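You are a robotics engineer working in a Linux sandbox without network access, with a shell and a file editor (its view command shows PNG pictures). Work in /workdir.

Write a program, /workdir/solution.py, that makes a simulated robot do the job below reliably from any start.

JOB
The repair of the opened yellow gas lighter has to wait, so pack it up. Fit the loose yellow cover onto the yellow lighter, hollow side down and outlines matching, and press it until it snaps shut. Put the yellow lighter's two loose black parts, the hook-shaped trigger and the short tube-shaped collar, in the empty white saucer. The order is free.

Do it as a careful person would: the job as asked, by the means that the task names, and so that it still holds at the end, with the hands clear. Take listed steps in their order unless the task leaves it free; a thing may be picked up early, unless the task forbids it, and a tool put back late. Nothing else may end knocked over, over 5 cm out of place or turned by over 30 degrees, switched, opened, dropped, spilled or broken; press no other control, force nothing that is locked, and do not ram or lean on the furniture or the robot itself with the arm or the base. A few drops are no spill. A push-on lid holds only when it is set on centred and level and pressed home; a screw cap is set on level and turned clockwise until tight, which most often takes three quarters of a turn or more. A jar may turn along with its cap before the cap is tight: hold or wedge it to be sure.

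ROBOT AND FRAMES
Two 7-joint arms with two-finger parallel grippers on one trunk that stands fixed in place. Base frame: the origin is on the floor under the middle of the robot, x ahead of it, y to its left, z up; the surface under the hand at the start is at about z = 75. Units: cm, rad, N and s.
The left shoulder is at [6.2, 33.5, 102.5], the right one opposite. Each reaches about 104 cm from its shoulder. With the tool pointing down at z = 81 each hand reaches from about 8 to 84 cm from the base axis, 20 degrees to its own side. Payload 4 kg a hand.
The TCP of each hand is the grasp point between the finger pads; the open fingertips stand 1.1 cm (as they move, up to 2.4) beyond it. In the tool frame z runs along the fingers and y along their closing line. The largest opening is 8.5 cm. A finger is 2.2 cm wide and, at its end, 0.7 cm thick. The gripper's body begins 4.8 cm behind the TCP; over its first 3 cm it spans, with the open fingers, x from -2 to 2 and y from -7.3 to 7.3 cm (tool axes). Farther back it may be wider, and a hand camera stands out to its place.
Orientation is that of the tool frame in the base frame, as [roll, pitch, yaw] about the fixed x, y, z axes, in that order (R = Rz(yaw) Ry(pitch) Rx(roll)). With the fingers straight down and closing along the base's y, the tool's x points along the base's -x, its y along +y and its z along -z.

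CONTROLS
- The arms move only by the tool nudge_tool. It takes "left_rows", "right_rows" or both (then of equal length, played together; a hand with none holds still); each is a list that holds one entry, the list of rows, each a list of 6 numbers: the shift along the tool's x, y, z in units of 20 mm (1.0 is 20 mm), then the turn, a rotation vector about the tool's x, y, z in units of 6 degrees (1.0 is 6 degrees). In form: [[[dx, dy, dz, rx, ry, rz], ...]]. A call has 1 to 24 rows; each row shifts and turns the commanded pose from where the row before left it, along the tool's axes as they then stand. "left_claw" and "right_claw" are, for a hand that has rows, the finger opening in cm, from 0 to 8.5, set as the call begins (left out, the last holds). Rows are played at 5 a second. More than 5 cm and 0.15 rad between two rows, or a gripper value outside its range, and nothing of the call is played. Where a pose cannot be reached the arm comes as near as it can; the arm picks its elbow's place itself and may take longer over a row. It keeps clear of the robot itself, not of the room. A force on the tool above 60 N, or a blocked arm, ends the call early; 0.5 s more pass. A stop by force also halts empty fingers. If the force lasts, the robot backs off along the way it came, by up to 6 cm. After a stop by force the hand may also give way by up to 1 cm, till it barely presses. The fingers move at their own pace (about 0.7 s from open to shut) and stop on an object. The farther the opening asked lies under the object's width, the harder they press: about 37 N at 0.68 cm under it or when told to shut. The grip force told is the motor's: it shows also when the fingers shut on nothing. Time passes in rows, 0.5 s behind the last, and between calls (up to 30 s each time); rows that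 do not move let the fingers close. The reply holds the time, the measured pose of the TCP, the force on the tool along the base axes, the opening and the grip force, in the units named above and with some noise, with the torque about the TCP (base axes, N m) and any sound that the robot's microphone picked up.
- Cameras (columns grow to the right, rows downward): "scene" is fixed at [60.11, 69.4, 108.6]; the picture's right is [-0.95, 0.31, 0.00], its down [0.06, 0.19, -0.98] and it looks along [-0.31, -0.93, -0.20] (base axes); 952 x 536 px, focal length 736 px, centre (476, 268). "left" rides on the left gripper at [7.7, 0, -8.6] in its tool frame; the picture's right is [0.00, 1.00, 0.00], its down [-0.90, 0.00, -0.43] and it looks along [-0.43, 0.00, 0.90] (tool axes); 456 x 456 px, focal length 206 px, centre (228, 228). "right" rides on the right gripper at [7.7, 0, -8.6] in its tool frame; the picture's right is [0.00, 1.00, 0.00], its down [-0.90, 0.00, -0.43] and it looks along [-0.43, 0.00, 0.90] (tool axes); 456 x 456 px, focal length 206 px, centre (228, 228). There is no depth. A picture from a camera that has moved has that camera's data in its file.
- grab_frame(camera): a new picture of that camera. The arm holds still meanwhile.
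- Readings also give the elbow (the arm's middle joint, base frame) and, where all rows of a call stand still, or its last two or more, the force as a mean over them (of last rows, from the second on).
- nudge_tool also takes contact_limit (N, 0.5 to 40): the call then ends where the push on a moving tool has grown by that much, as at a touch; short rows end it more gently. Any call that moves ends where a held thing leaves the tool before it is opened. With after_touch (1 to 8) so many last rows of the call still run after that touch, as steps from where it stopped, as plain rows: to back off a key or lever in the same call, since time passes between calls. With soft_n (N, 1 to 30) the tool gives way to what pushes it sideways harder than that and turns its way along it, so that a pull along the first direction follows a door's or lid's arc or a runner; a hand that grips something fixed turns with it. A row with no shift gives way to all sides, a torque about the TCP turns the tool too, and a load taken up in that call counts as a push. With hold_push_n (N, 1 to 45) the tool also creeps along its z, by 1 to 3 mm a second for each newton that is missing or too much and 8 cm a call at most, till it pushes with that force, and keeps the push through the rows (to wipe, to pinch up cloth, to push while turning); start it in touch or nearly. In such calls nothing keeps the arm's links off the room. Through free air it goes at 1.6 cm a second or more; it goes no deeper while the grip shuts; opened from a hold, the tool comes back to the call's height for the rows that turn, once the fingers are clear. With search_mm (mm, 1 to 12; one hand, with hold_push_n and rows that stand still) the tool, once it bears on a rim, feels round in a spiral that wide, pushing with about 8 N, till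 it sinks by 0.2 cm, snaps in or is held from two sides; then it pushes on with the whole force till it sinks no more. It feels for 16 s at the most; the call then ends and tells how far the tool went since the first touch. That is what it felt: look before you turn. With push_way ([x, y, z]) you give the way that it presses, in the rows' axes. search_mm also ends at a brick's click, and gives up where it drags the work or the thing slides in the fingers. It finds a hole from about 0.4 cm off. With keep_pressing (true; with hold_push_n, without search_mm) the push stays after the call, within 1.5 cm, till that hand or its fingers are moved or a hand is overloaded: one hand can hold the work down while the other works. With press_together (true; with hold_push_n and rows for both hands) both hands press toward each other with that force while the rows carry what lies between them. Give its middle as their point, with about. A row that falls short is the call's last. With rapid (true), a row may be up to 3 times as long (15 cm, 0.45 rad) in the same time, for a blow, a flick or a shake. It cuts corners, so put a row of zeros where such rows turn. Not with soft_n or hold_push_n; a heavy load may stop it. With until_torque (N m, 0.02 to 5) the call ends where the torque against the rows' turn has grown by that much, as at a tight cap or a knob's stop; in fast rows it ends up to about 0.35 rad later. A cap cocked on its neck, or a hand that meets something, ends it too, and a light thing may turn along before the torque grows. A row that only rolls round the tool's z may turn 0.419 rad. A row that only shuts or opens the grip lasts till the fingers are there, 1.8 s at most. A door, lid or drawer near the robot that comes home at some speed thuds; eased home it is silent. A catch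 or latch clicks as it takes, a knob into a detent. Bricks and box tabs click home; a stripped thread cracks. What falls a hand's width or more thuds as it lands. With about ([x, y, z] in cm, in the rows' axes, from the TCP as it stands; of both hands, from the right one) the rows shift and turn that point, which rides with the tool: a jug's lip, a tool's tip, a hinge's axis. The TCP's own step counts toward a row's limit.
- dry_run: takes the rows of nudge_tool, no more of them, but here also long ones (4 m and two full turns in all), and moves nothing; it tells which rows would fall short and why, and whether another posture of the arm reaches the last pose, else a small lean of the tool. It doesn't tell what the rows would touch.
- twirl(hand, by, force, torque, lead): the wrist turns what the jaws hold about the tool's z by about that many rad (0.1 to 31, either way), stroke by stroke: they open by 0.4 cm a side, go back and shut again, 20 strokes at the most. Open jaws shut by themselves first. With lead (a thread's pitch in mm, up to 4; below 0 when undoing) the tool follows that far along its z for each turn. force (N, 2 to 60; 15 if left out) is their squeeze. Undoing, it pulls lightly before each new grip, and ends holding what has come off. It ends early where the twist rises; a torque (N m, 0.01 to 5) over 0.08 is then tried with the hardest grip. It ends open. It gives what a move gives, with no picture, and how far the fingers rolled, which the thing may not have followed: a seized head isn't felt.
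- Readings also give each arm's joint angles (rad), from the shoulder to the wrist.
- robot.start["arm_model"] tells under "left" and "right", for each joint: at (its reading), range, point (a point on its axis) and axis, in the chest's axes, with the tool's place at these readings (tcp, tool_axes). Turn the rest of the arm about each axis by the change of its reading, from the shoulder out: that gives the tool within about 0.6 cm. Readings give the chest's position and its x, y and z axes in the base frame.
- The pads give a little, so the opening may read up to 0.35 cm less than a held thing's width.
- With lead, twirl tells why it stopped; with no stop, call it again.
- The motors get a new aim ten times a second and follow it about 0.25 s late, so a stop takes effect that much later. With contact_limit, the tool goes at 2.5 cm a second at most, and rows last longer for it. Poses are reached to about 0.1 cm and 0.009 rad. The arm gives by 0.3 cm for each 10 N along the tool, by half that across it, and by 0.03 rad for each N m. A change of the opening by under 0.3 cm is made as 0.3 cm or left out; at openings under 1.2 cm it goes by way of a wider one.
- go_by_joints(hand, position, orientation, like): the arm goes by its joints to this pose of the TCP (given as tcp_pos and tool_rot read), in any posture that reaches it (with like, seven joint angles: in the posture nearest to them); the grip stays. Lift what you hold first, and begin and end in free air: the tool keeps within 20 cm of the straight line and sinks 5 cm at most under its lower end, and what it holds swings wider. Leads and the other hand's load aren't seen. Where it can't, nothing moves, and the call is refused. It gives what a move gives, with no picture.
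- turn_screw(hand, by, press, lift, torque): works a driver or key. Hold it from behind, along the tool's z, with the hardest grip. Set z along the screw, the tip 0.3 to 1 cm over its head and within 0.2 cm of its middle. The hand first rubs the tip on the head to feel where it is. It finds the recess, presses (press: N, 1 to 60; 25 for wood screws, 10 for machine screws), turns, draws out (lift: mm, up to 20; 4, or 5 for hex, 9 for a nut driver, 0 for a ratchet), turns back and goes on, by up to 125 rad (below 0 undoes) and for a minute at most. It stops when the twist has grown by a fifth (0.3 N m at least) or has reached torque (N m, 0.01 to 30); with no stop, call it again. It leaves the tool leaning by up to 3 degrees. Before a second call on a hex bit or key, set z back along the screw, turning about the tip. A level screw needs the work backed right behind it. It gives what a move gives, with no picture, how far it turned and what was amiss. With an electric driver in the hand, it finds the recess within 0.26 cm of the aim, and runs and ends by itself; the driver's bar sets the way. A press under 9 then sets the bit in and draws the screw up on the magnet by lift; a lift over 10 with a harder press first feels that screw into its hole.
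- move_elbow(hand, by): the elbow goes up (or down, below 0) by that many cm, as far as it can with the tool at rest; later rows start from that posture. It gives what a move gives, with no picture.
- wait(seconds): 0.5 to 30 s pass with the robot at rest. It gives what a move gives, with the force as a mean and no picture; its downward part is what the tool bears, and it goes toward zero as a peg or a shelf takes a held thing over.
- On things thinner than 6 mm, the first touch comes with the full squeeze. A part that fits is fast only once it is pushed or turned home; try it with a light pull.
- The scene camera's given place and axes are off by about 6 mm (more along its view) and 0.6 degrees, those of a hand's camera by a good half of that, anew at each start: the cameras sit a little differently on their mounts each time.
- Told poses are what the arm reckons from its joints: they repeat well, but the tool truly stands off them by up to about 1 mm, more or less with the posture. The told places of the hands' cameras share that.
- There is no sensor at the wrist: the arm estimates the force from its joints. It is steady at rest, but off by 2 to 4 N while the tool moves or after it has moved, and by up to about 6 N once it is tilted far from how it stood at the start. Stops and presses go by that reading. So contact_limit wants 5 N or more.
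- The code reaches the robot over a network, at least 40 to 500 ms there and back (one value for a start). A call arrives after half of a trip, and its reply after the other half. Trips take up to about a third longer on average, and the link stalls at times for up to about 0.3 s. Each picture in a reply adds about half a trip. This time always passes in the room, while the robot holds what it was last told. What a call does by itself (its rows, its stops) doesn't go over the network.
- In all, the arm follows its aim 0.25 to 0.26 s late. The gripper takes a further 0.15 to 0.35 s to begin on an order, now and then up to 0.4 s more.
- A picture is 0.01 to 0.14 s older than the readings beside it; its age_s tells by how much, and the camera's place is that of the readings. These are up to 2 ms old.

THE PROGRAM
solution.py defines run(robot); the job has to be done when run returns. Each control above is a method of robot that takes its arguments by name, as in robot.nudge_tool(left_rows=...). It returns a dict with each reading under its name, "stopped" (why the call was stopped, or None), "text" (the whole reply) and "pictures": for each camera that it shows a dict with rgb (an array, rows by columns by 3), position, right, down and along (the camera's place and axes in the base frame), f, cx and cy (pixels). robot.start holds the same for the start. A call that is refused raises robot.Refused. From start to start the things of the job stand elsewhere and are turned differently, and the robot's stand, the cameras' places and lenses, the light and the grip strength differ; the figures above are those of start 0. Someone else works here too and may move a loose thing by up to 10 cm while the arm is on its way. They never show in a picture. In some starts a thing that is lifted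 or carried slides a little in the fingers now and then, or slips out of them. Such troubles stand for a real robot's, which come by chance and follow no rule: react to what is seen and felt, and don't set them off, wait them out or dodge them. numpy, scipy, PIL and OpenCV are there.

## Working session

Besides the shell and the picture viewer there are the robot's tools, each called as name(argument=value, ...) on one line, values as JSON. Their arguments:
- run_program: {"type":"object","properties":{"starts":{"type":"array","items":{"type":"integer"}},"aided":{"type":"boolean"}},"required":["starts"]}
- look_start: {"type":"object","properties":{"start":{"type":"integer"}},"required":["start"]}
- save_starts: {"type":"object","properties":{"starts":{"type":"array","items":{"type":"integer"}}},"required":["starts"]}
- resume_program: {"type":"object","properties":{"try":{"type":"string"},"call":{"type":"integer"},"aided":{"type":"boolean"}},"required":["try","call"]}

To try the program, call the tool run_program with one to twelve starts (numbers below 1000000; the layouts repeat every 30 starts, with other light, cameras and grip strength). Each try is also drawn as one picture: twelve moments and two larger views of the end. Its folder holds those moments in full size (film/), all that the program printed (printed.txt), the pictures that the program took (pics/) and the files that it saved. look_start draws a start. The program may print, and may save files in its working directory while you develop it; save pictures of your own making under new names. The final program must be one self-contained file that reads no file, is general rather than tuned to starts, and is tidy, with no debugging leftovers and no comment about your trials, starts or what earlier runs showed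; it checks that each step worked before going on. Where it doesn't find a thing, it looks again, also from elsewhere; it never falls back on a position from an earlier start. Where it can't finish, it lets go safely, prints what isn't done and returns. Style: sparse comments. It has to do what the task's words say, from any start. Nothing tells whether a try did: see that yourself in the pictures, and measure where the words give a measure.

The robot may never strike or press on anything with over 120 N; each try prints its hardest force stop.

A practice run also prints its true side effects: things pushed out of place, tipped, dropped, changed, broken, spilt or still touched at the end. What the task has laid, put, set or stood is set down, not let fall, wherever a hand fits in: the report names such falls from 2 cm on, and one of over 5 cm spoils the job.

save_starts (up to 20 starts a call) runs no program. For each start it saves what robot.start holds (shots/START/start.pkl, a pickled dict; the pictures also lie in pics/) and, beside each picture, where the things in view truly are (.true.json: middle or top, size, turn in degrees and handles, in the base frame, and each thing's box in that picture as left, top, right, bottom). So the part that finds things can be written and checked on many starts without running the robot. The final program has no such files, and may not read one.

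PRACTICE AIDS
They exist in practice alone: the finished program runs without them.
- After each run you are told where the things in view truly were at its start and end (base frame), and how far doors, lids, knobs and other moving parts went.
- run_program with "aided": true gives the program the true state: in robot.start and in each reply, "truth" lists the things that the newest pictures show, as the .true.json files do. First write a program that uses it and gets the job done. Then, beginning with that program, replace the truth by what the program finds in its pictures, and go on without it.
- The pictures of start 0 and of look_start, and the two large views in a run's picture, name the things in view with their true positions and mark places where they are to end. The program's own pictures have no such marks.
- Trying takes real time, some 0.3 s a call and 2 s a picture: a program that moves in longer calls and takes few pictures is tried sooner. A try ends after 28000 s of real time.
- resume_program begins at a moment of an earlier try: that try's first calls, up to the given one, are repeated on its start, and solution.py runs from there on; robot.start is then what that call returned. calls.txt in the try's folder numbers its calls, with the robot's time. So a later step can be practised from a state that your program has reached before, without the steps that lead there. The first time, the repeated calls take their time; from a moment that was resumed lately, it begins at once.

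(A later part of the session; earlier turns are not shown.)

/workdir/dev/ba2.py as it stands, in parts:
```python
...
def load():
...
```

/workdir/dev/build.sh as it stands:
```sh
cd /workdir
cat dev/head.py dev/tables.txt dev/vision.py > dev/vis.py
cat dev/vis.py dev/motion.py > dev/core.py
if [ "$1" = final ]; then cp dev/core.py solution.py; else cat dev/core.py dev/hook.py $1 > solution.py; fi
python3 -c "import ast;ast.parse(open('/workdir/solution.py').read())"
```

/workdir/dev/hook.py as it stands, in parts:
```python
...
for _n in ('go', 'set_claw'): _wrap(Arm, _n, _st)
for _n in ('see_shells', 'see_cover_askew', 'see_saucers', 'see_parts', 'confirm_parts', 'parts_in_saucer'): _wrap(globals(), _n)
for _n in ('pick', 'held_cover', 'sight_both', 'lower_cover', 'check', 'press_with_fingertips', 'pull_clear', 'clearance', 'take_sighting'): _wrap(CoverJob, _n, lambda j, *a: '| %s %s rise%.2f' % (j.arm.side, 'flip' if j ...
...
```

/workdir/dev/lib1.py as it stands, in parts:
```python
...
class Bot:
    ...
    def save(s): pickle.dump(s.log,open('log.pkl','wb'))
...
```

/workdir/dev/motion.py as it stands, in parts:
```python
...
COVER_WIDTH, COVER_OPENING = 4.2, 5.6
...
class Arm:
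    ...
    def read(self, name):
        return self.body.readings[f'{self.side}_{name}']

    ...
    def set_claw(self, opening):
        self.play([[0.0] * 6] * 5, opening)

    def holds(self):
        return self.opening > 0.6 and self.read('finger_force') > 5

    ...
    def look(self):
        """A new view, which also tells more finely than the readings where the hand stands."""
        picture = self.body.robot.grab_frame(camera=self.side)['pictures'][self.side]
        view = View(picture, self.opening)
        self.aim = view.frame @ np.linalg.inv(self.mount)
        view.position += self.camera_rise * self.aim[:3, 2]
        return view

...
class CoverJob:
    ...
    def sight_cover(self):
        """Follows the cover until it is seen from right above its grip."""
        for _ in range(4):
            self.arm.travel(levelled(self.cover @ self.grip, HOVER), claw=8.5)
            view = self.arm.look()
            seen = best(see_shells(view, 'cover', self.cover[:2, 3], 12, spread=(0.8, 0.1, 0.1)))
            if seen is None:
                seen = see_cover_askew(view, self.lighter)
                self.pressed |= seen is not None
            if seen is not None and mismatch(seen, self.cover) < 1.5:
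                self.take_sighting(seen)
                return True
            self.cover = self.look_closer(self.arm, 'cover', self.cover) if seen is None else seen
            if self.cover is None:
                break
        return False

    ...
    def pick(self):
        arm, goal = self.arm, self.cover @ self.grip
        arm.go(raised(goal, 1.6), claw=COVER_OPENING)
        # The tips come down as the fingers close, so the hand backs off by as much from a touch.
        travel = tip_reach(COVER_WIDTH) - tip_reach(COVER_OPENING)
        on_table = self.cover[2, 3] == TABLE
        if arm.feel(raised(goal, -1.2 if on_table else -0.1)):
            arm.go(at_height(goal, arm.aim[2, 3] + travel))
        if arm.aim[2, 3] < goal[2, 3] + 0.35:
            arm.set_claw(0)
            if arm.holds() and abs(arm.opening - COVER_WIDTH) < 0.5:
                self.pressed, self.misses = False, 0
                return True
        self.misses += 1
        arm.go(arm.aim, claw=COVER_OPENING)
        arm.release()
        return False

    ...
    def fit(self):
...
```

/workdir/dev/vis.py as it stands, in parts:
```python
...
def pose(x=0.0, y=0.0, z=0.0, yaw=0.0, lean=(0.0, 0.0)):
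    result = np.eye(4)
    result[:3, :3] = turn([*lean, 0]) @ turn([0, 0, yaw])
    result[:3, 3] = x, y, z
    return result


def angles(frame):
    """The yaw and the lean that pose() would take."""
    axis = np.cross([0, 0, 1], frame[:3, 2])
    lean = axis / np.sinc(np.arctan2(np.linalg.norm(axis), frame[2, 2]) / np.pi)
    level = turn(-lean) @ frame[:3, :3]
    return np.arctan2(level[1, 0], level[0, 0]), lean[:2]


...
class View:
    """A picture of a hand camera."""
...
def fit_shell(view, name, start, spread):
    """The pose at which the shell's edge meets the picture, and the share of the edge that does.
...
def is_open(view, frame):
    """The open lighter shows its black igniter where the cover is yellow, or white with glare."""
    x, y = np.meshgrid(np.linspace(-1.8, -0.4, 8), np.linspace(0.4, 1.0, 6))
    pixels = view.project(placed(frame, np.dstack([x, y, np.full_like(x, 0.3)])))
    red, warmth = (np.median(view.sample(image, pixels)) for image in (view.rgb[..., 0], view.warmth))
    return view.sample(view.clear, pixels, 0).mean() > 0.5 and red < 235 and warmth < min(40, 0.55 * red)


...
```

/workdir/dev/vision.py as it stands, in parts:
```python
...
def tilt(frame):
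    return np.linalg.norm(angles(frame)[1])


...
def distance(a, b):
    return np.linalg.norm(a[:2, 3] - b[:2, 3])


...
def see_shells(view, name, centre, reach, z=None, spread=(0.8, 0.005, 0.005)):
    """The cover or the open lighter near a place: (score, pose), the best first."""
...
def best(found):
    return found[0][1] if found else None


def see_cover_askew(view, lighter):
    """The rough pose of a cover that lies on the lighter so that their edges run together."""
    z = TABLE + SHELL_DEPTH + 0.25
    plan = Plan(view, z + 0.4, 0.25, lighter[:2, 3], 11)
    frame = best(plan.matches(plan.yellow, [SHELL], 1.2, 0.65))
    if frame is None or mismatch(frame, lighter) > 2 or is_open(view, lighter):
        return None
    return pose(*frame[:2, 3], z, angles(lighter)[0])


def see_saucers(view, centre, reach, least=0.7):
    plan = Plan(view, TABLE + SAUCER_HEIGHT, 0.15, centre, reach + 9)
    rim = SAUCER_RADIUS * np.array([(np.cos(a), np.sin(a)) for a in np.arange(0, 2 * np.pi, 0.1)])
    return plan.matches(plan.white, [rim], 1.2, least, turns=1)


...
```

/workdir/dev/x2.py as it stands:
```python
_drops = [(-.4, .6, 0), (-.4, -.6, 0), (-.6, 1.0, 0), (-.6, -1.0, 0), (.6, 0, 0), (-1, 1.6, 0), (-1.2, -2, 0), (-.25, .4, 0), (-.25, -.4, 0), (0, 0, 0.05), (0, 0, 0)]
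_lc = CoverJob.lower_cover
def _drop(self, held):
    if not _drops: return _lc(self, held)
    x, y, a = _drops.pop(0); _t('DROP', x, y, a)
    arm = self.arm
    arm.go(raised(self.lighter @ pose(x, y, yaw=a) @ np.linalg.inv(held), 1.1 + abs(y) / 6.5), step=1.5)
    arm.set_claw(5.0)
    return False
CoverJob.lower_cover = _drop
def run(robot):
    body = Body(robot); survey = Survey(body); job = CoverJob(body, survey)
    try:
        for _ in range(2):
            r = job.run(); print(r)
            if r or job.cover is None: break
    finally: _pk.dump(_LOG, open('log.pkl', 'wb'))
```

```bash
cd /workdir; grep -E "DROP|set_claw \((left|right) 5.00|askew|pull_clear|^pick|take_sighting" runs/015_start0/trace.txt | cut -c1-200; cat dev/tables.txt
```

```text
take_sighting ( <37.77 8.60 75.32 y-89.9 l0.4,-0.8>)  -> None | left  rise-0.32
pick ()  -> True | left  rise-0.32
DROP -0.4 0.6 0
set_claw (left 5.00)  -> None t75 z79.29 o4.99 g0 F[-0.3, 0.6, -1.4]   lig[38.1, -4.5, 75.7]/0.0/0 cov[32.0, -3.1, 76.2]/4.0/21
take_sighting ( <32.14 -3.31 75.73 y3.6 l-21.1,-1.3>)  -> None | left  rise-0.32
pull_clear ()  -> None | left  rise-0.32
take_sighting ( <38.02 8.54 75.01 y-91.4 l0.2,-0.2>)  -> None | left  rise-0.32
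pick ()  -> True | left  rise-0.32
DROP -0.4 -0.6 0
set_claw (left 5.00)  -> None t125 z79.28 o4.99 g0 F[0.6, -0.2, 0.3]   lig[38.1, -4.5, 75.7]/0.0/0 cov[32.3, -5.8, 76.3]/-2.0/24
take_sighting ( <32.31 -5.66 75.58 y-2.6 l19.5,1.8>)  -> None | left  rise-0.32
pull_clear ()  -> None | left  rise-0.32
take_sighting ( <37.79 8.44 75.01 y-90.3 l0.1,-0.8>)  -> None | left  rise-0.33
pick ()  -> True | left  rise-0.33
DROP -0.6 1.0 0
set_claw (left 5.00)  -> None t175 z79.32 o4.99 g0 F[-1.4, 0.0, 0.7]   lig[38.1, -4.5, 75.7]/0.0/0 cov[32.0, -3.0, 76.2]/6.0/21
take_sighting ( <32.17 -3.19 75.74 y6.0 l-21.2,-2.3>)  -> None | left  rise-0.33
pull_clear ()  -> None | left  rise-0.33
take_sighting ( <37.83 8.73 75.00 y-89.0 l0.4,-1.1>)  -> None | left  rise-0.33
pick ()  -> True | left  rise-0.33
DROP -0.6 -1.0 0
set_claw (left 5.00)  -> None t225 z79.37 o4.99 g0 F[-0.8, 0.6, 0.0]   lig[38.1, -4.5, 75.7]/0.0/0 cov[32.1, -6.6, 76.3]/0.0/26
take_sighting ( <32.19 -6.47 75.86 y0.0 l24.7,1.2>)  -> None | left  rise-0.33
pull_clear ()  -> None | left  rise-0.33
take_sighting ( <37.76 8.70 74.99 y-90.1 l0.2,-1.0>)  -> None | left  rise-0.33
pick ()  -> True | left  rise-0.33
DROP 0.6 0 0
set_claw (left 5.00)  -> None t275 z79.15 o4.99 g0 F[-1.9, -0.9, 1.0]   lig[38.1, -4.5, 75.7]/0.0/0 cov[33.2, -4.5, 76.7]/0.0/2
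take_sighting ( <33.28 -4.53 76.13 y-0.2 l-2.6,2.5>)  -> None | left  rise-0.33
pick ()  -> True | left  rise-0.33
DROP -1 1.6 0
set_claw (left 5.00)  -> None t297 z79.34 o5.04 g0 F[0.7, 0.8, 0.7]   lig[38.2, -4.4, 75.7]/-1.0/0 cov[31.8, -2.7, 76.2]/4.0/21
take_sighting ( <31.93 -2.86 75.71 y4.1 l-19.7,-1.1>)  -> None | left  rise-0.33
pull_clear ()  -> None | left  rise-0.33
take_sighting ( <37.81 8.51 75.04 y-87.9 l0.2,-0.6>)  -> None | left  rise-0.36
pick ()  -> True | left  rise-0.36
DROP -1.2 -2 0
set_claw (left 5.00)  -> None t347 z79.57 o4.99 g0 F[-1.3, -0.3, -0.1]   lig[38.1, -4.5, 75.7]/-1.0/0 cov[31.6, -6.6, 76.3]/-8.0/23
take_sighting ( <31.64 -6.49 75.78 y-7.8 l21.7,-1.2>)  -> None | left  rise-0.36
pull_clear ()  -> None | left  rise-0.36
take_sighting ( <37.85 8.49 74.96 y-89.8 l0.2,-0.8>)  -> None | left  rise-0.32
pick ()  -> True | left  rise-0.32
DROP -0.25 0.4 0
set_claw (left 5.00)  -> None t397 z79.28 o4.99 g0 F[-1.9, -1.6, -1.4]   lig[38.1, -4.5, 75.7]/-1.0/0 cov[32.3, -3.1, 76.2]/3.0/21
take_sighting ( <32.40 -3.33 75.76 y3.1 l-21.5,-1.3>)  -> None | left  rise-0.32
pull_clear ()  -> None | left  rise-0.32
take_sighting ( <37.62 8.67 75.01 y-90.7 l0.3,-0.4>)  -> None | left  rise-0.33
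pick ()  -> True | left  rise-0.33
DROP -0.25 -0.4 0
set_claw (left 5.00)  -> None t448 z79.22 o4.99 g0 F[-1.1, -0.3, 0.9]   lig[37.8, -4.4, 75.7]/-1.0/0 cov[32.1, -4.4, 76.5]/-1.0/0
take_sighting ( <32.22 -4.41 76.03 y-0.5 l-2.2,-0.5>)  -> None | left  rise-0.33
SHELL = np.array([
    (-7.84, -0.89, 0.31, 0.49, 0), (-7.81, -1.45, 0.31, 0.49, 0), (-7.56, -1.9, 0.3, 0.49, 0),
    (-6.98, -2.12, 0.31, 0.48, 0), (-6.07, -2.19, 0.29, 0.48, 0), (-5.07, -2.21, 0.27, 0.49, 0),
    (-4.07, -2.2, 0.27, 0.5, 0), (-3.07, -2.16, 0.27, 0.51, 0), (-2.07, -2.07, 0.28, 0.52, 0),
    (-1.07, -1.99, 0.27, 0.53, 0), (-0.07, -2.01, 0.27, 0.54, 0), (0.93, -2.01, 0.28, 0.53, 0),
    (1.93, -1.96, 0.28, 0.52, 0), (2.92, -1.86, 0.3, 0.51, 0), (3.92, -1.76, 0.3, 0.49, 0),
    (4.92, -1.62, 0.15, 0.46, 0), (5.74, -1.51, 0.02, 0.43, 0), (5.89, -1.19, 0, 0.43, 0),
    (6.83, -1.17, 0, 0.44, 0), (7.75, -1.15, 0.08, 0.46, 0), (8.01, -0.5, 0.15, 0.47, 0.6),
    (7.8, 0.18, 0.11, 0.44, 0), (6.83, 0.24, 0.07, 0.41, 0), (5.46, 0.25, 0.09, 0.39, 0),
    (5.22, 0.41, 0.11, 0.37, 0), (5.01, 0.96, 0.12, 0.35, 0), (4.7, 1.51, 0.14, 0.33, 0),
    (4.28, 1.88, 0.17, 0.32, 0), (3.78, 2.12, 0.19, 0.32, 0), (3.13, 2.25, 0.19, 0.33, 0),
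    (2.13, 2.25, 0.18, 0.34, 0), (1.13, 2.2, 0.23, 0.37, 0), (-0.07, 2.09, 0.32, 0.42, 0),
    (-1.07, 1.98, 0.31, 0.44, 0), (-2.07, 1.87, 0.3, 0.45, 0), (-3.07, 1.76, 0.29, 0.46, 0),
    (-4.08, 1.61, 0.29, 0.46, 0), (-5.08, 1.44, 0.3, 0.46, 0), (-6.08, 1.24, 0.31, 0.46, 0),
    (-7.03, 1.01, 0.32, 0.46, 0), (-7.56, 0.8, 0.31, 0.47, 0), (-7.79, 0.33, 0.31, 0.47, 0),
    (-7.81, -0.21, 0.32, 0.48, 0),
])
FINGER_HOLE = np.array([
    (0.59, 0.3, 0.59, 0.44, 0.49), (0.63, 1, 0.52, 0.43, 0.53), (0.78, 1.6, 0.38, 0.41, 0.43),
    (1.02, 1.87, 0.22, 0.38, 0), (1.93, 1.91, 0.16, 0.38, 0), (2.93, 1.93, 0.15, 0.37, 0),
    (3.62, 1.81, 0.15, 0.36, 0), (4.1, 1.56, 0.13, 0.34, 0), (4.47, 1.15, 0.08, 0.31, 0),
    (4.75, 0.51, 0.12, 0.32, 0), (4.85, -0.06, 0.23, 0.34, 0), (4.68, -0.41, 0.33, 0.36, 0.47),
    (4.14, -0.56, 0.43, 0.38, 0.48), (2.93, -0.74, 0.5, 0.4, 0.46), (1.93, -0.86, 0.54, 0.41, 0.47),
    (1.37, -0.81, 0.58, 0.42, 0.5), (0.87, -0.56, 0.6, 0.43, 0.45), (0.62, -0.15, 0.6, 0.44, 0.49),
])
```

```bash
cd /workdir; cat dev/show.py; python3 - <<'E'
import pickle, numpy as np
from PIL import Image
a=pickle.load(open('runs/015_start1/log.pkl','rb')); b=pickle.load(open('runs/015_start3/log.pkl','rb'))
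ims=[a[10],a[12],b[13]]
ims=[Image.fromarray(i['pic']['rgb'][20:400,110:346]).resize((472,760),Image.LANCZOS) for i in ims]
W=Image.new('RGB',(472*3,760))
for k,i in enumerate(ims): W.paste(i,(472*k,0))
W.save('dev/v.png')
E
```

```text
import pickle,cv2,numpy as np,sys
def mont(ims,cols):
    h=max(i.shape[0] for i in ims); w=max(i.shape[1] for i in ims)
    ims=[cv2.copyMakeBorder(i,0,h-i.shape[0],0,w-i.shape[1],0) for i in ims]
    while len(ims)%cols: ims.append(np.zeros_like(ims[0]))
    return np.vstack([np.hstack(ims[i:i+cols]) for i in range(0,len(ims),cols)])
if __name__=='__main__':
    L=pickle.load(open(sys.argv[1],'rb'))
    sc=float(sys.argv[2]); cols=int(sys.argv[3])
    idx=[int(a) for a in sys.argv[4:]] or range(len(L))
    ims=[]
    for i in idx:
        e=L[i]
        im=cv2.resize(e['pic']['rgb'][...,::-1].copy(),None,fx=sc,fy=sc,interpolation=cv2.INTER_CUBIC)
        cv2.putText(im,f"{i} {e['tag']}",(5,20),0,0.6,(0,0,255),2); ims.append(im)
    cv2.imwrite('/workdir/dev/v.png',mont(ims,cols))
```

View /workdir/dev/v.png

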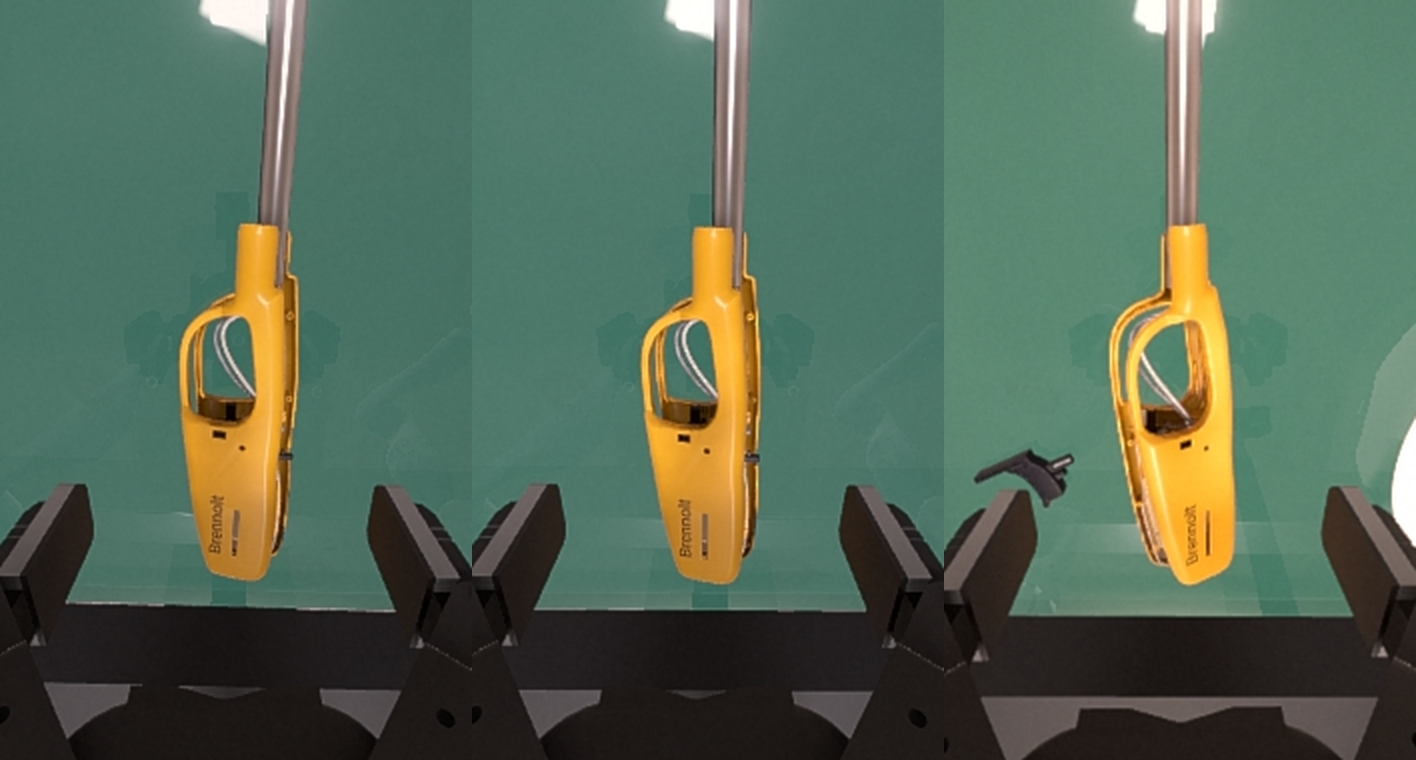

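```bash
cd /workdir; sh dev/build.sh >/dev/null; cat > dev/t10.py <<'E'
import sys, pickle, time, numpy as np
sys.path.insert(0,'dev')
from vis import *
np.set_printoptions(precision=2,suppress=True)
def f(v):
    y,l=np.arctan2(v[1,0],v[0,0]),angles(v)[1]
    return '<%.2f %.2f %.2f y%.1f l%.1f,%.1f>'%(*v[:3,3],np.degrees(y),*np.degrees(l))
for run,i,lig in (('015_start1',10,pose(37.23,.65,75.9)),('015_start1',11,pose(37.23,.65,75.9)),('015_start1',12,pose(37.23,.65,75.9)),('015_start3',13,pose(37.47,15.48,75.85,0.007))):
    e=pickle.load(open(f'runs/{run}/log.pkl','rb'))[i]
    v=View(e['pic'],e['opening'])
    t=time.time(); out=[]
    for y in (-0.8,0,0.8):
      for roll in (-0.45,-0.2,0,0.2,0.45):
        s=lig@pose(-0.3,y,0.2,lean=(roll,0))
        fr,sh=fit_shell(v,'cover',s,(0.3,0.15,0.04))
        out.append((sh,y,roll,fr))
    print(run,i,time.time()-t)
    for sh,y,roll,fr in sorted(out,key=lambda o:-o[0])[:6]: print('  %.2f'%sh,y,roll,f(fr),is_open(v,fr))
E
python3 dev/t10.py
```

```text
015_start1 10 1.1799137592315674
  0.52 0.8 0.2 <36.80 1.21 76.09 y-0.6 l-9.9,0.6> False
  0.51 0 0.45 <37.14 0.99 76.82 y-1.0 l5.2,-2.4> False
  0.51 0.8 -0.45 <36.82 1.21 76.19 y-0.6 l-11.1,-0.0> False
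  0.51 0.8 0 <36.81 1.21 76.13 y-0.6 l-10.4,0.3> False
  0.51 0.8 0.45 <36.78 1.21 76.01 y-0.5 l-8.7,1.2> False
  0.50 0.8 -0.2 <36.81 1.21 76.16 y-0.6 l-10.7,0.1> False
015_start1 11 1.2422268390655518
  0.56 0.8 -0.45 <36.85 1.22 76.17 y-0.6 l-10.8,0.3> False
  0.56 0.8 -0.2 <36.85 1.22 76.17 y-0.6 l-10.7,0.3> False
  0.56 0.8 0 <36.85 1.22 76.17 y-0.6 l-10.5,0.4> False
  0.56 0.8 0.2 <36.85 1.22 76.16 y-0.6 l-10.4,0.4> False
  0.43 0.8 0.45 <36.88 1.20 76.24 y-0.7 l17.9,1.6> False
  0.31 -0.8 0.45 <36.77 0.32 76.14 y0.4 l44.3,1.4> False
015_start1 12 1.161194086074829
  0.54 0.8 0.2 <36.80 1.21 76.13 y-0.6 l-10.6,0.2> False
  0.54 0.8 0.45 <36.79 1.21 76.10 y-0.6 l-10.2,0.4> False
  0.53 0 0.2 <37.14 0.94 76.84 y-1.1 l4.2,-2.5> False
  0.53 0.8 -0.2 <36.81 1.21 76.16 y-0.6 l-11.0,0.1> False
  0.53 0.8 0 <36.81 1.21 76.14 y-0.6 l-10.8,0.1> False
  0.53 0.8 -0.45 <36.82 1.21 76.19 y-0.6 l-11.3,-0.1> False
015_start3 13 1.1789145469665527
  0.55 -0.8 0.2 <37.04 14.77 76.07 y3.8 l28.6,0.9> False
  0.55 -0.8 0.45 <37.05 14.77 76.08 y3.8 l28.8,0.9> False
  0.55 -0.8 0 <37.04 14.77 76.05 y3.7 l28.3,0.9> False
  0.46 0.8 0.45 <37.38 15.54 75.24 y0.1 l11.2,0.3> False
  0.45 0.8 -0.2 <37.49 15.38 76.08 y1.1 l-5.5,0.4> False
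  0.45 0.8 0 <37.53 15.36 76.19 y1.0 l-5.6,-0.2> False
```

```bash
cd /workdir; python3 - <<'E'
import re
v=open('dev/vision.py').read()
a=v.index('def see_cover_askew'); b=v.index('def see_saucers')
v=v[:a]+'''def see_cover(view, centre, lighter):
    """The cover in any lean, also where it lies askew on the lighter so that their yellow runs together."""
    cover = best(see_shells(view, 'cover', centre, 12, spread=(0.8, 0.1, 0.1)))
    if is_open(view, lighter) or (cover is not None and distance(cover, lighter) > 5):
        return cover
    starts = [lighter @ pose(x, y, 0.2, lean=(-0.3 * y, 0)) for x in (-0.6, 0.6) for y in (-0.8, 0.8)]
    fits = [fit_shell(view, 'cover', start, (0.3, 0.15, 0.04)) for start in starts + [cover] if start is not None]
    cover, share = max(fits, key=lambda fit: fit[1] - tilt(fit[0]) / 10 - abs(fit[0][2, 3] - lighter[2, 3]) / 10)
    return cover if share > 0.4 and not is_open(view, cover) else None


'''+v[b:]
open('dev/vision.py','w').write(v)
m=open('dev/motion.py').read()
m=m.replace('''            view = self.arm.look()
            seen = best(see_shells(view, 'cover', self.cover[:2, 3], 12, spread=(0.8, 0.1, 0.1)))
            if seen is None:
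                seen = see_cover_askew(view, self.lighter)
                self.pressed |= seen is not None
''','''            seen = see_cover(self.arm.look(), self.cover[:2, 3], self.lighter)
''')
m=m.replace('''            arm.set_claw(0)
            if arm.holds() and abs(arm.opening - COVER_WIDTH) < 0.5:''','''            arm.set_claw(COVER_WIDTH - 0.9)
            if arm.holds() and abs(arm.opening - COVER_WIDTH) < 0.5:''')
open('dev/motion.py','w').write(m)
h=open('dev/hook.py').read().replace("'see_cover_askew'","'see_cover'")
open('dev/hook.py','w').write(h)
E
sh dev/build.sh; cat dev/sum.py; cat > dev/t11.py <<'E'
import sys, pickle, time, re, glob, numpy as np
sys.path.insert(0,'dev')
from vis import *
def f(v):
    if v is None: return None
    y,l=np.arctan2(v[1,0],v[0,0]),angles(v)[1]
    return '<%.2f %.2f %.2f y%.1f l%.1f,%.1f>'%(*v[:3,3],np.degrees(y),*np.degrees(l))
for run in sorted(glob.glob('runs/01[45]_*')):
    L=pickle.load(open(run+'/log.pkl','rb')); T=open(run+'/trace.txt').read().split('\n')
    lig=None; want=False
    for l in T:
        m=re.match(r'see_shells \(#\d+ lighter.*0\.07 0.01.*-> \(\(\S+ <(\S+) (\S+) (\S+) y(\S+) ',l)
        if m: lig=pose(*map(float,m.groups()[:3]),np.radians(float(m[4])))
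        if re.match(r'set_claw \(\w+ 5.00',l): want=True; tr=l[l.index('lig['):]
        m=re.match(r'look (\d+) <(\S+) (\S+)',l)
        if m and want:
            want=False; e=L[int(m[1])]; v=View(e['pic'],e['opening'])
            c=np.array([float(m[2]),float(m[3])])
            old=best(see_shells(v,'cover',c,12,spread=(.8,.1,.1)))
            print(run[5:],m[1],tr[tr.index('cov'):],f(see_cover(v,c,lig)),'old',f(old))
E
python3 dev/t11.py
```

```text
import sys,re,glob
for d in sorted(glob.glob(f'/workdir/runs/{sys.argv[1]}_start*'),key=lambda p:int(p.split('start')[-1])):
    out=[]; L=open(d+'/trace.txt').read().split('\n'); seat=None; prev=None
    for i,l in enumerate(L):
        res=l.split('->')[-1].split('|')[0].strip()
        if l.startswith('pick'):
            w=l.split(); out.append(('C' if '|' in l else w[2][:2])+('L' if 'left' in l else 'R')+('f' if 'flip' in l else '')+('' if res=='True' else '!MISS'))
        if l.startswith('sight_both') and res=='None': out.append('!nosight')
        if l.startswith('DROP'): out.append('\n   '+l)
        if l.startswith('see_cover_askew') and res!='None': out.append('askew')
        if l.startswith('pull_clear'): out.append('PULL')
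        if l.startswith('press_with'): out.append('TIPS')
        if l.startswith('go') and "'step': '1.50'" in l: seat=float(l.split('<')[1].split()[2])-1.1
        if l.startswith('go') and "'step': '0.08'" in l: out.append('gap%.2f'%(float(re.search(r' z([\d.]+) ',res).group(1))-seat))
        if l.startswith('lower_cover'):
            seat=None
            if res!='True': out.append('!noseat')
        if l.startswith('go') and re.search(r"'contact_limit': '[1-4]\d'",l): out.append('p'+re.search(r"'contact_limit': '(\d+)'",l).group(1))
        if l.startswith(('go','set_claw')) and ' snap' in res: out.append('SNAP')
        if l.startswith('go') and 'left the tool' in res: out.append('!SLIP')
        elif l.startswith('go') and res.startswith('False') and 'contact_limit' not in l: out.append('!short')
        if l.startswith('check') and res!='True': out.append('!check')
        if l.startswith('parts_in_saucer'): out.append('['+''.join(sorted(x[0] for x in re.findall(r"'(\w+)'",res)))+']')
        if l.startswith('confirm_parts') and res.startswith('(()'): out.append('x')
    print(d.split('start')[-1],' '.join(out),'pics',sum(l.startswith('look') for l in L))
015_start0 10 cov[32.0, -3.1, 76.2]/4.0/21 <32.16 -3.31 75.80 y3.5 l-22.0,-1.8> old <32.14 -3.31 75.73 y3.6 l-21.1,-1.3>
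015_start0 13 cov[32.3, -5.8, 76.3]/-2.0/24 <32.40 -5.66 75.86 y-2.3 l23.1,0.8> old <32.32 -5.66 75.61 y-2.6 l20.0,1.7>
015_start0 16 cov[32.0, -3.0, 76.2]/6.0/21 <32.19 -3.20 75.82 y5.9 l-22.0,-2.9> old <32.17 -3.19 75.74 y6.0 l-21.2,-2.3>
015_start0 19 cov[32.1, -6.6, 76.3]/0.0/26 <32.19 -6.47 75.86 y0.0 l24.7,1.2> old <32.19 -6.47 75.86 y0.0 l24.7,1.2>
015_start0 22 cov[33.2, -4.5, 76.7]/0.0/2 <33.27 -4.53 76.12 y-0.2 l-2.3,2.5> old <33.28 -4.53 76.13 y-0.2 l-2.6,2.5>
015_start0 24 cov[31.8, -2.7, 76.2]/4.0/21 <31.95 -2.86 75.82 y4.0 l-21.4,-2.1> old <31.93 -2.86 75.71 y4.1 l-19.7,-1.2>
015_start0 27 cov[31.6, -6.6, 76.3]/-8.0/23 <31.64 -6.49 75.78 y-7.8 l21.7,-1.2> old <31.64 -6.49 75.78 y-7.8 l21.7,-1.2>
015_start0 30 cov[32.3, -3.1, 76.2]/3.0/21 <32.43 -3.34 75.86 y3.0 l-22.4,-1.9> old <32.40 -3.33 75.76 y3.1 l-21.4,-1.2>
015_start0 33 cov[32.1, -4.4, 76.5]/-1.0/0 <32.22 -4.41 76.00 y-0.4 l-1.6,-0.1> old <32.22 -4.41 76.03 y-0.5 l-2.2,-0.5>
015_start1 10 cov[37.1, 1.1, 76.6]/-1.0/11 <36.82 1.21 76.16 y-0.6 l-10.7,0.1> old <34.43 0.89 76.41 y-2.5 l-6.7,-17.2>
015_start3 10 cov[37.2, 16.8, 76.2]/4.0/21 <37.14 16.66 75.79 y4.2 l-21.6,-2.0> old <37.12 16.66 75.73 y4.3 l-20.9,-1.6>
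015_start3 13 cov[37.1, 14.6, 76.6]/3.0/29 <37.04 14.77 76.07 y3.8 l28.7,0.9> old None
```

```bash
cd /workdir; sed -i '1s/.*/_drops = [(-.4, .6, 0), (-.4, -.6, 0), (-.25, .35, 0), (-.25, -.35, 0), (.3, .4, 0), (.3, -.4, 0), (-.3, 0, 0.06), (-.3, 0, -0.06), (-.8, 0, 0)]/' dev/x2.py; sh dev/build.sh dev/x2.py; wc -l solution.py
```

```text
1017 solution.py
```

run_program(starts=[1,3,11], aided=true)

```text
start 1: the program ran to its end; ended at 427 s after 247 calls; force stops 0; side effects: lighter wire was pushed out of place; picture: runs/016_start1/film.png
truly, at the start (base frame, cm): gas lighter middle [43.1, 0.5, 75.7], turned 0.0 degrees; lighter trigger middle [36.4, -16.8, 75.4], turned 41.0 degrees; parts saucer middle [39.4, -34.7, 76.0], turned 80.0 degrees; lighter collar middle [74.0, -11.6, 75.9], turned -174.0 degrees; yellow lighter gas lever middle [36.6, 0.1, 76.1], slid to -0.0 (shut 0.0, open 0.4); yellow lighter igniter button middle [37.7, 1.1, 75.9], slid to -0.0 (shut 0.0, open 0.4); ignition wire middle [40.5, 0.8, 76.1]; yellow lighter flame lever middle [35.7, -1.2, 75.9], turned to 0.0 degrees (shut -14.0, open 14.0); gas hose middle [39.8, 0.5, 75.6]; lighter cover middle [42.5, 13.7, 75.5], turned -90.0 degrees; small screwdriver middle [67.5, -10.7, 75.8], turned 51.0 degrees; nozzle insulator middle [63.7, -5.5, 75.4], turned -62.0 degrees; can cap middle [80.0, -53.0, 91.1], turned 110.0 degrees; lace mat middle [70.0, 0.0, 75.0], its own corners [[57.6, 17.3, 75.0], [57.6, -17.4, 75.0], [82.4, -17.4, 75.0], [82.4, 17.3, 75.0]], 100% lying open
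truly, at the end (base frame, cm): gas lighter middle [42.5, 8.2, 75.7], turned -91.0 degrees; lighter trigger middle [36.4, -16.8, 75.4], turned 41.0 degrees; parts saucer middle [39.4, -34.7, 76.0], turned 80.0 degrees; lighter collar middle [74.0, -11.6, 75.9], turned -174.0 degrees; nozzle insulator middle [63.7, -5.5, 75.4], turned -62.0 degrees; ignition wire middle [42.9, 10.8, 75.8]; gas hose middle [42.6, 11.5, 75.6]; lace mat middle [70.0, 0.0, 75.0], its own corners [[57.6, 17.3, 75.0], [57.6, -17.4, 75.0], [82.4, -17.4, 75.0], [82.4, 17.3, 75.0]], 100% lying open; lighter cover middle [42.6, 13.5, 76.4], turned -91.0 degrees; small screwdriver middle [67.5, -10.7, 75.8], turned 51.0 degrees; pliers middle [59.8, 46.2, 75.8], turned -22.0 degrees; tape roll middle [67.2, 24.5, 76.3], turned -70.0 degrees; spare slide catch middle [81.0, 2.4, 75.3], turned 16.0 degrees; tweezers middle [60.5, 37.6, 75.4], turned -8.0 degrees; tweezer arm middle [60.0, 38.1, 75.4], turned to -0.0 degrees (shut 0.0, open 4.0)
truly, parts that move: yellow lighter gas lever slides from 0 (shut) to 4 (open) mm: -0 at the start, -0 to -0 on the way, -0 at the end; yellow lighter igniter button slides from 0 (shut) to 4 (open) mm: -0 at the start, -0 to -0 on the way, -0 at the end; yellow lighter flame lever turns from -14 (shut) to 14 (open) degrees: 0 at the start, 0 to 0 on the way, 0 at the end; tweezer arm turns from 0 (shut) to 4 (open) degrees: -0 at the start, -0 to -0 on the way, -0 at the end
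False
False

start 3: the program ran to its end; ended at 198 s after 107 calls; force stops 0; side effects: none; picture: runs/016_start3/film.png
truly, at the start (base frame, cm): gas lighter middle [43.1, 15.5, 75.7], turned 0.0 degrees; lighter trigger middle [34.4, 21.7, 75.4], turned 14.0 degrees; parts saucer middle [36.4, -1.2, 76.0], turned 59.0 degrees; lighter collar middle [74.0, 3.4, 75.9], turned -174.0 degrees; lighter cover middle [42.5, 28.7, 75.5], turned -90.0 degrees; tape roll middle [67.2, 39.5, 76.3], turned -70.0 degrees; tweezers middle [60.5, 52.6, 75.4], turned -8.0 degrees; tweezer arm middle [60.0, 53.1, 75.4], turned to -0.0 degrees (shut 0.0, open 4.0); tape strip middle [71.6, 45.4, 75.3], turned -82.0 degrees; ignition wire middle [40.5, 15.8, 76.1]; tape strip middle [71.4, 47.2, 75.3], turned -82.0 degrees; tape strip middle [71.1, 49.0, 75.3], turned -82.0 degrees; gas hose middle [39.8, 15.5, 75.6]; yellow lighter igniter button middle [37.7, 16.1, 75.9], slid to -0.0 (shut 0.0, open 0.4); pliers middle [59.8, 61.2, 75.8], turned -22.0 degrees; tape tile middle [73.5, 47.5, 75.1], turned -82.0 degrees
truly, at the end (base frame, cm): gas lighter middle [42.8, 15.4, 75.7], turned -1.0 degrees; lighter trigger middle [34.4, 21.7, 75.4], turned 14.0 degrees; parts saucer middle [36.4, -1.2, 76.0], turned 59.0 degrees; lighter collar middle [74.0, 3.4, 75.9], turned -174.0 degrees; lighter cover middle [37.2, 15.5, 76.4], turned -1.0 degrees; ignition wire middle [40.2, 15.7, 76.1]; gas hose middle [39.4, 15.4, 75.6]; nozzle insulator middle [63.7, 9.5, 75.4], turned -62.0 degrees; small screwdriver middle [67.5, 4.3, 75.8], turned 51.0 degrees; lace mat middle [70.0, 15.0, 75.0], its own corners [[57.6, 32.3, 75.0], [57.6, -2.4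, 75.0], [82.4, -2.4, 75.0], [82.4, 32.3, 75.0]], 100% lying open; candle snuffer middle [58.6, -46.7, 76.6], turned -78.0 degrees; tape roll middle [67.2, 39.5, 76.3], turned -70.0 degrees; tweezers middle [60.5, 52.6, 75.4], turned -8.0 degrees; case screw middle [76.6, 10.4, 75.2], turned -117.0 degrees; tweezer arm middle [60.0, 53.1, 75.4], turned to -0.0 degrees (shut 0.0, open 4.0)
truly, parts that move: tweezer arm turns from 0 (shut) to 4 (open) degrees: -0 at the start, -0 to -0 on the way, -0 at the end; yellow lighter igniter button slides from 0 (shut) to 4 (open) mm: -0 at the start, -0 to -0 on the way, -0 at the end; yellow lighter gas lever slides from 0 (shut) to 4 (open) mm: -0 at the start, -0 to -0 on the way, -0 at the end; yellow lighter flame lever turns from -14 (shut) to 14 (open) degrees: 0 at the start, 0 to 0 on the way, 0 at the end
True

start 11: the program ran to its end; ended at 152 s after 83 calls; force stops 0; side effects: none; picture: runs/016_start11/film.png
truly, at the start (base frame, cm): gas lighter middle [43.1, 10.5, 75.7], turned 0.0 degrees; lighter trigger middle [36.3, -3.8, 75.4], turned -167.0 degrees; parts saucer middle [42.0, -27.3, 76.0], turned 22.0 degrees; lighter collar middle [74.0, -1.6, 75.9], turned -174.0 degrees; lighter cover middle [42.5, 23.7, 75.5], turned -90.0 degrees; ignition wire middle [40.5, 10.8, 76.1]; gas hose middle [39.8, 10.5, 75.6]; yellow lighter gas lever middle [36.6, 10.1, 76.1], slid to -0.0 (shut 0.0, open 0.4); yellow lighter flame lever middle [35.7, 8.8, 75.9], turned to 0.0 degrees (shut -14.0, open 14.0); tape roll middle [67.2, 34.5, 76.3], turned -70.0 degrees; nozzle insulator middle [63.7, 4.5, 75.4], turned -62.0 degrees; lace mat middle [70.0, 10.0, 75.0], its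 own corners [[57.6, 27.3, 75.0], [57.6, -7.4, 75.0], [82.4, -7.4, 75.0], [82.4, 27.3, 75.0]], 100% lying open; tweezers middle [60.5, 47.6, 75.4], turned -8.0 degrees; tweezer arm middle [60.0, 48.1, 75.4], turned to -0.0 degrees (shut 0.0, open 4.0); small screwdriver middle [67.5, -0.7, 75.8], turned 51.0 degrees; tape tile middle [73.5, 42.5, 75.1], turned -82.0 degrees
truly, at the end (base frame, cm): gas lighter middle [42.5, 10.2, 75.7], turned -5.0 degrees; lighter trigger middle [36.3, -3.8, 75.4], turned -167.0 degrees; parts saucer middle [42.0, -27.3, 76.0], turned 22.0 degrees; lighter collar middle [74.0, -1.6, 75.9], turned -174.0 degrees; lighter cover middle [36.9, 10.7, 76.4], turned -5.0 degrees; ignition wire middle [39.9, 10.8, 76.1]; gas hose middle [39.1, 10.5, 75.6]; nozzle insulator middle [63.7, 4.5, 75.4], turned -62.0 degrees; small screwdriver middle [67.5, -0.7, 75.8], turned 51.0 degrees; lace mat middle [70.0, 10.0, 75.0], its own corners [[57.6, 27.3, 75.0], [57.6, -7.4, 75.0], [82.4, -7.4, 75.0], [82.4, 27.3, 75.0]], 100% lying open; candle snuffer middle [58.6, -51.7, 76.6], turned -78.0 degrees; tape roll middle [67.2, 34.5, 76.3], turned -70.0 degrees; tweezers middle [60.5, 47.6, 75.4], turned -8.0 degrees; tweezer arm middle [60.0, 48.1, 75.4], turned to -0.0 degrees (shut 0.0, open 4.0)
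truly, parts that move: yellow lighter gas lever slides from 0 (shut) to 4 (open) mm: -0 at the start, -0 to -0 on the way, -0 at the end; yellow lighter flame lever turns from -14 (shut) to 14 (open) degrees: 0 at the start, 0 to 0 on the way, 0 at the end; tweezer arm turns from 0 (shut) to 4 (open) degrees: -0 at the start, -0 to -0 on the way, -0 at the end; yellow lighter igniter button slides from 0 (shut) to 4 (open) mm: -0 at the start, -0 to -0 on the way, -0 at the end
True
```

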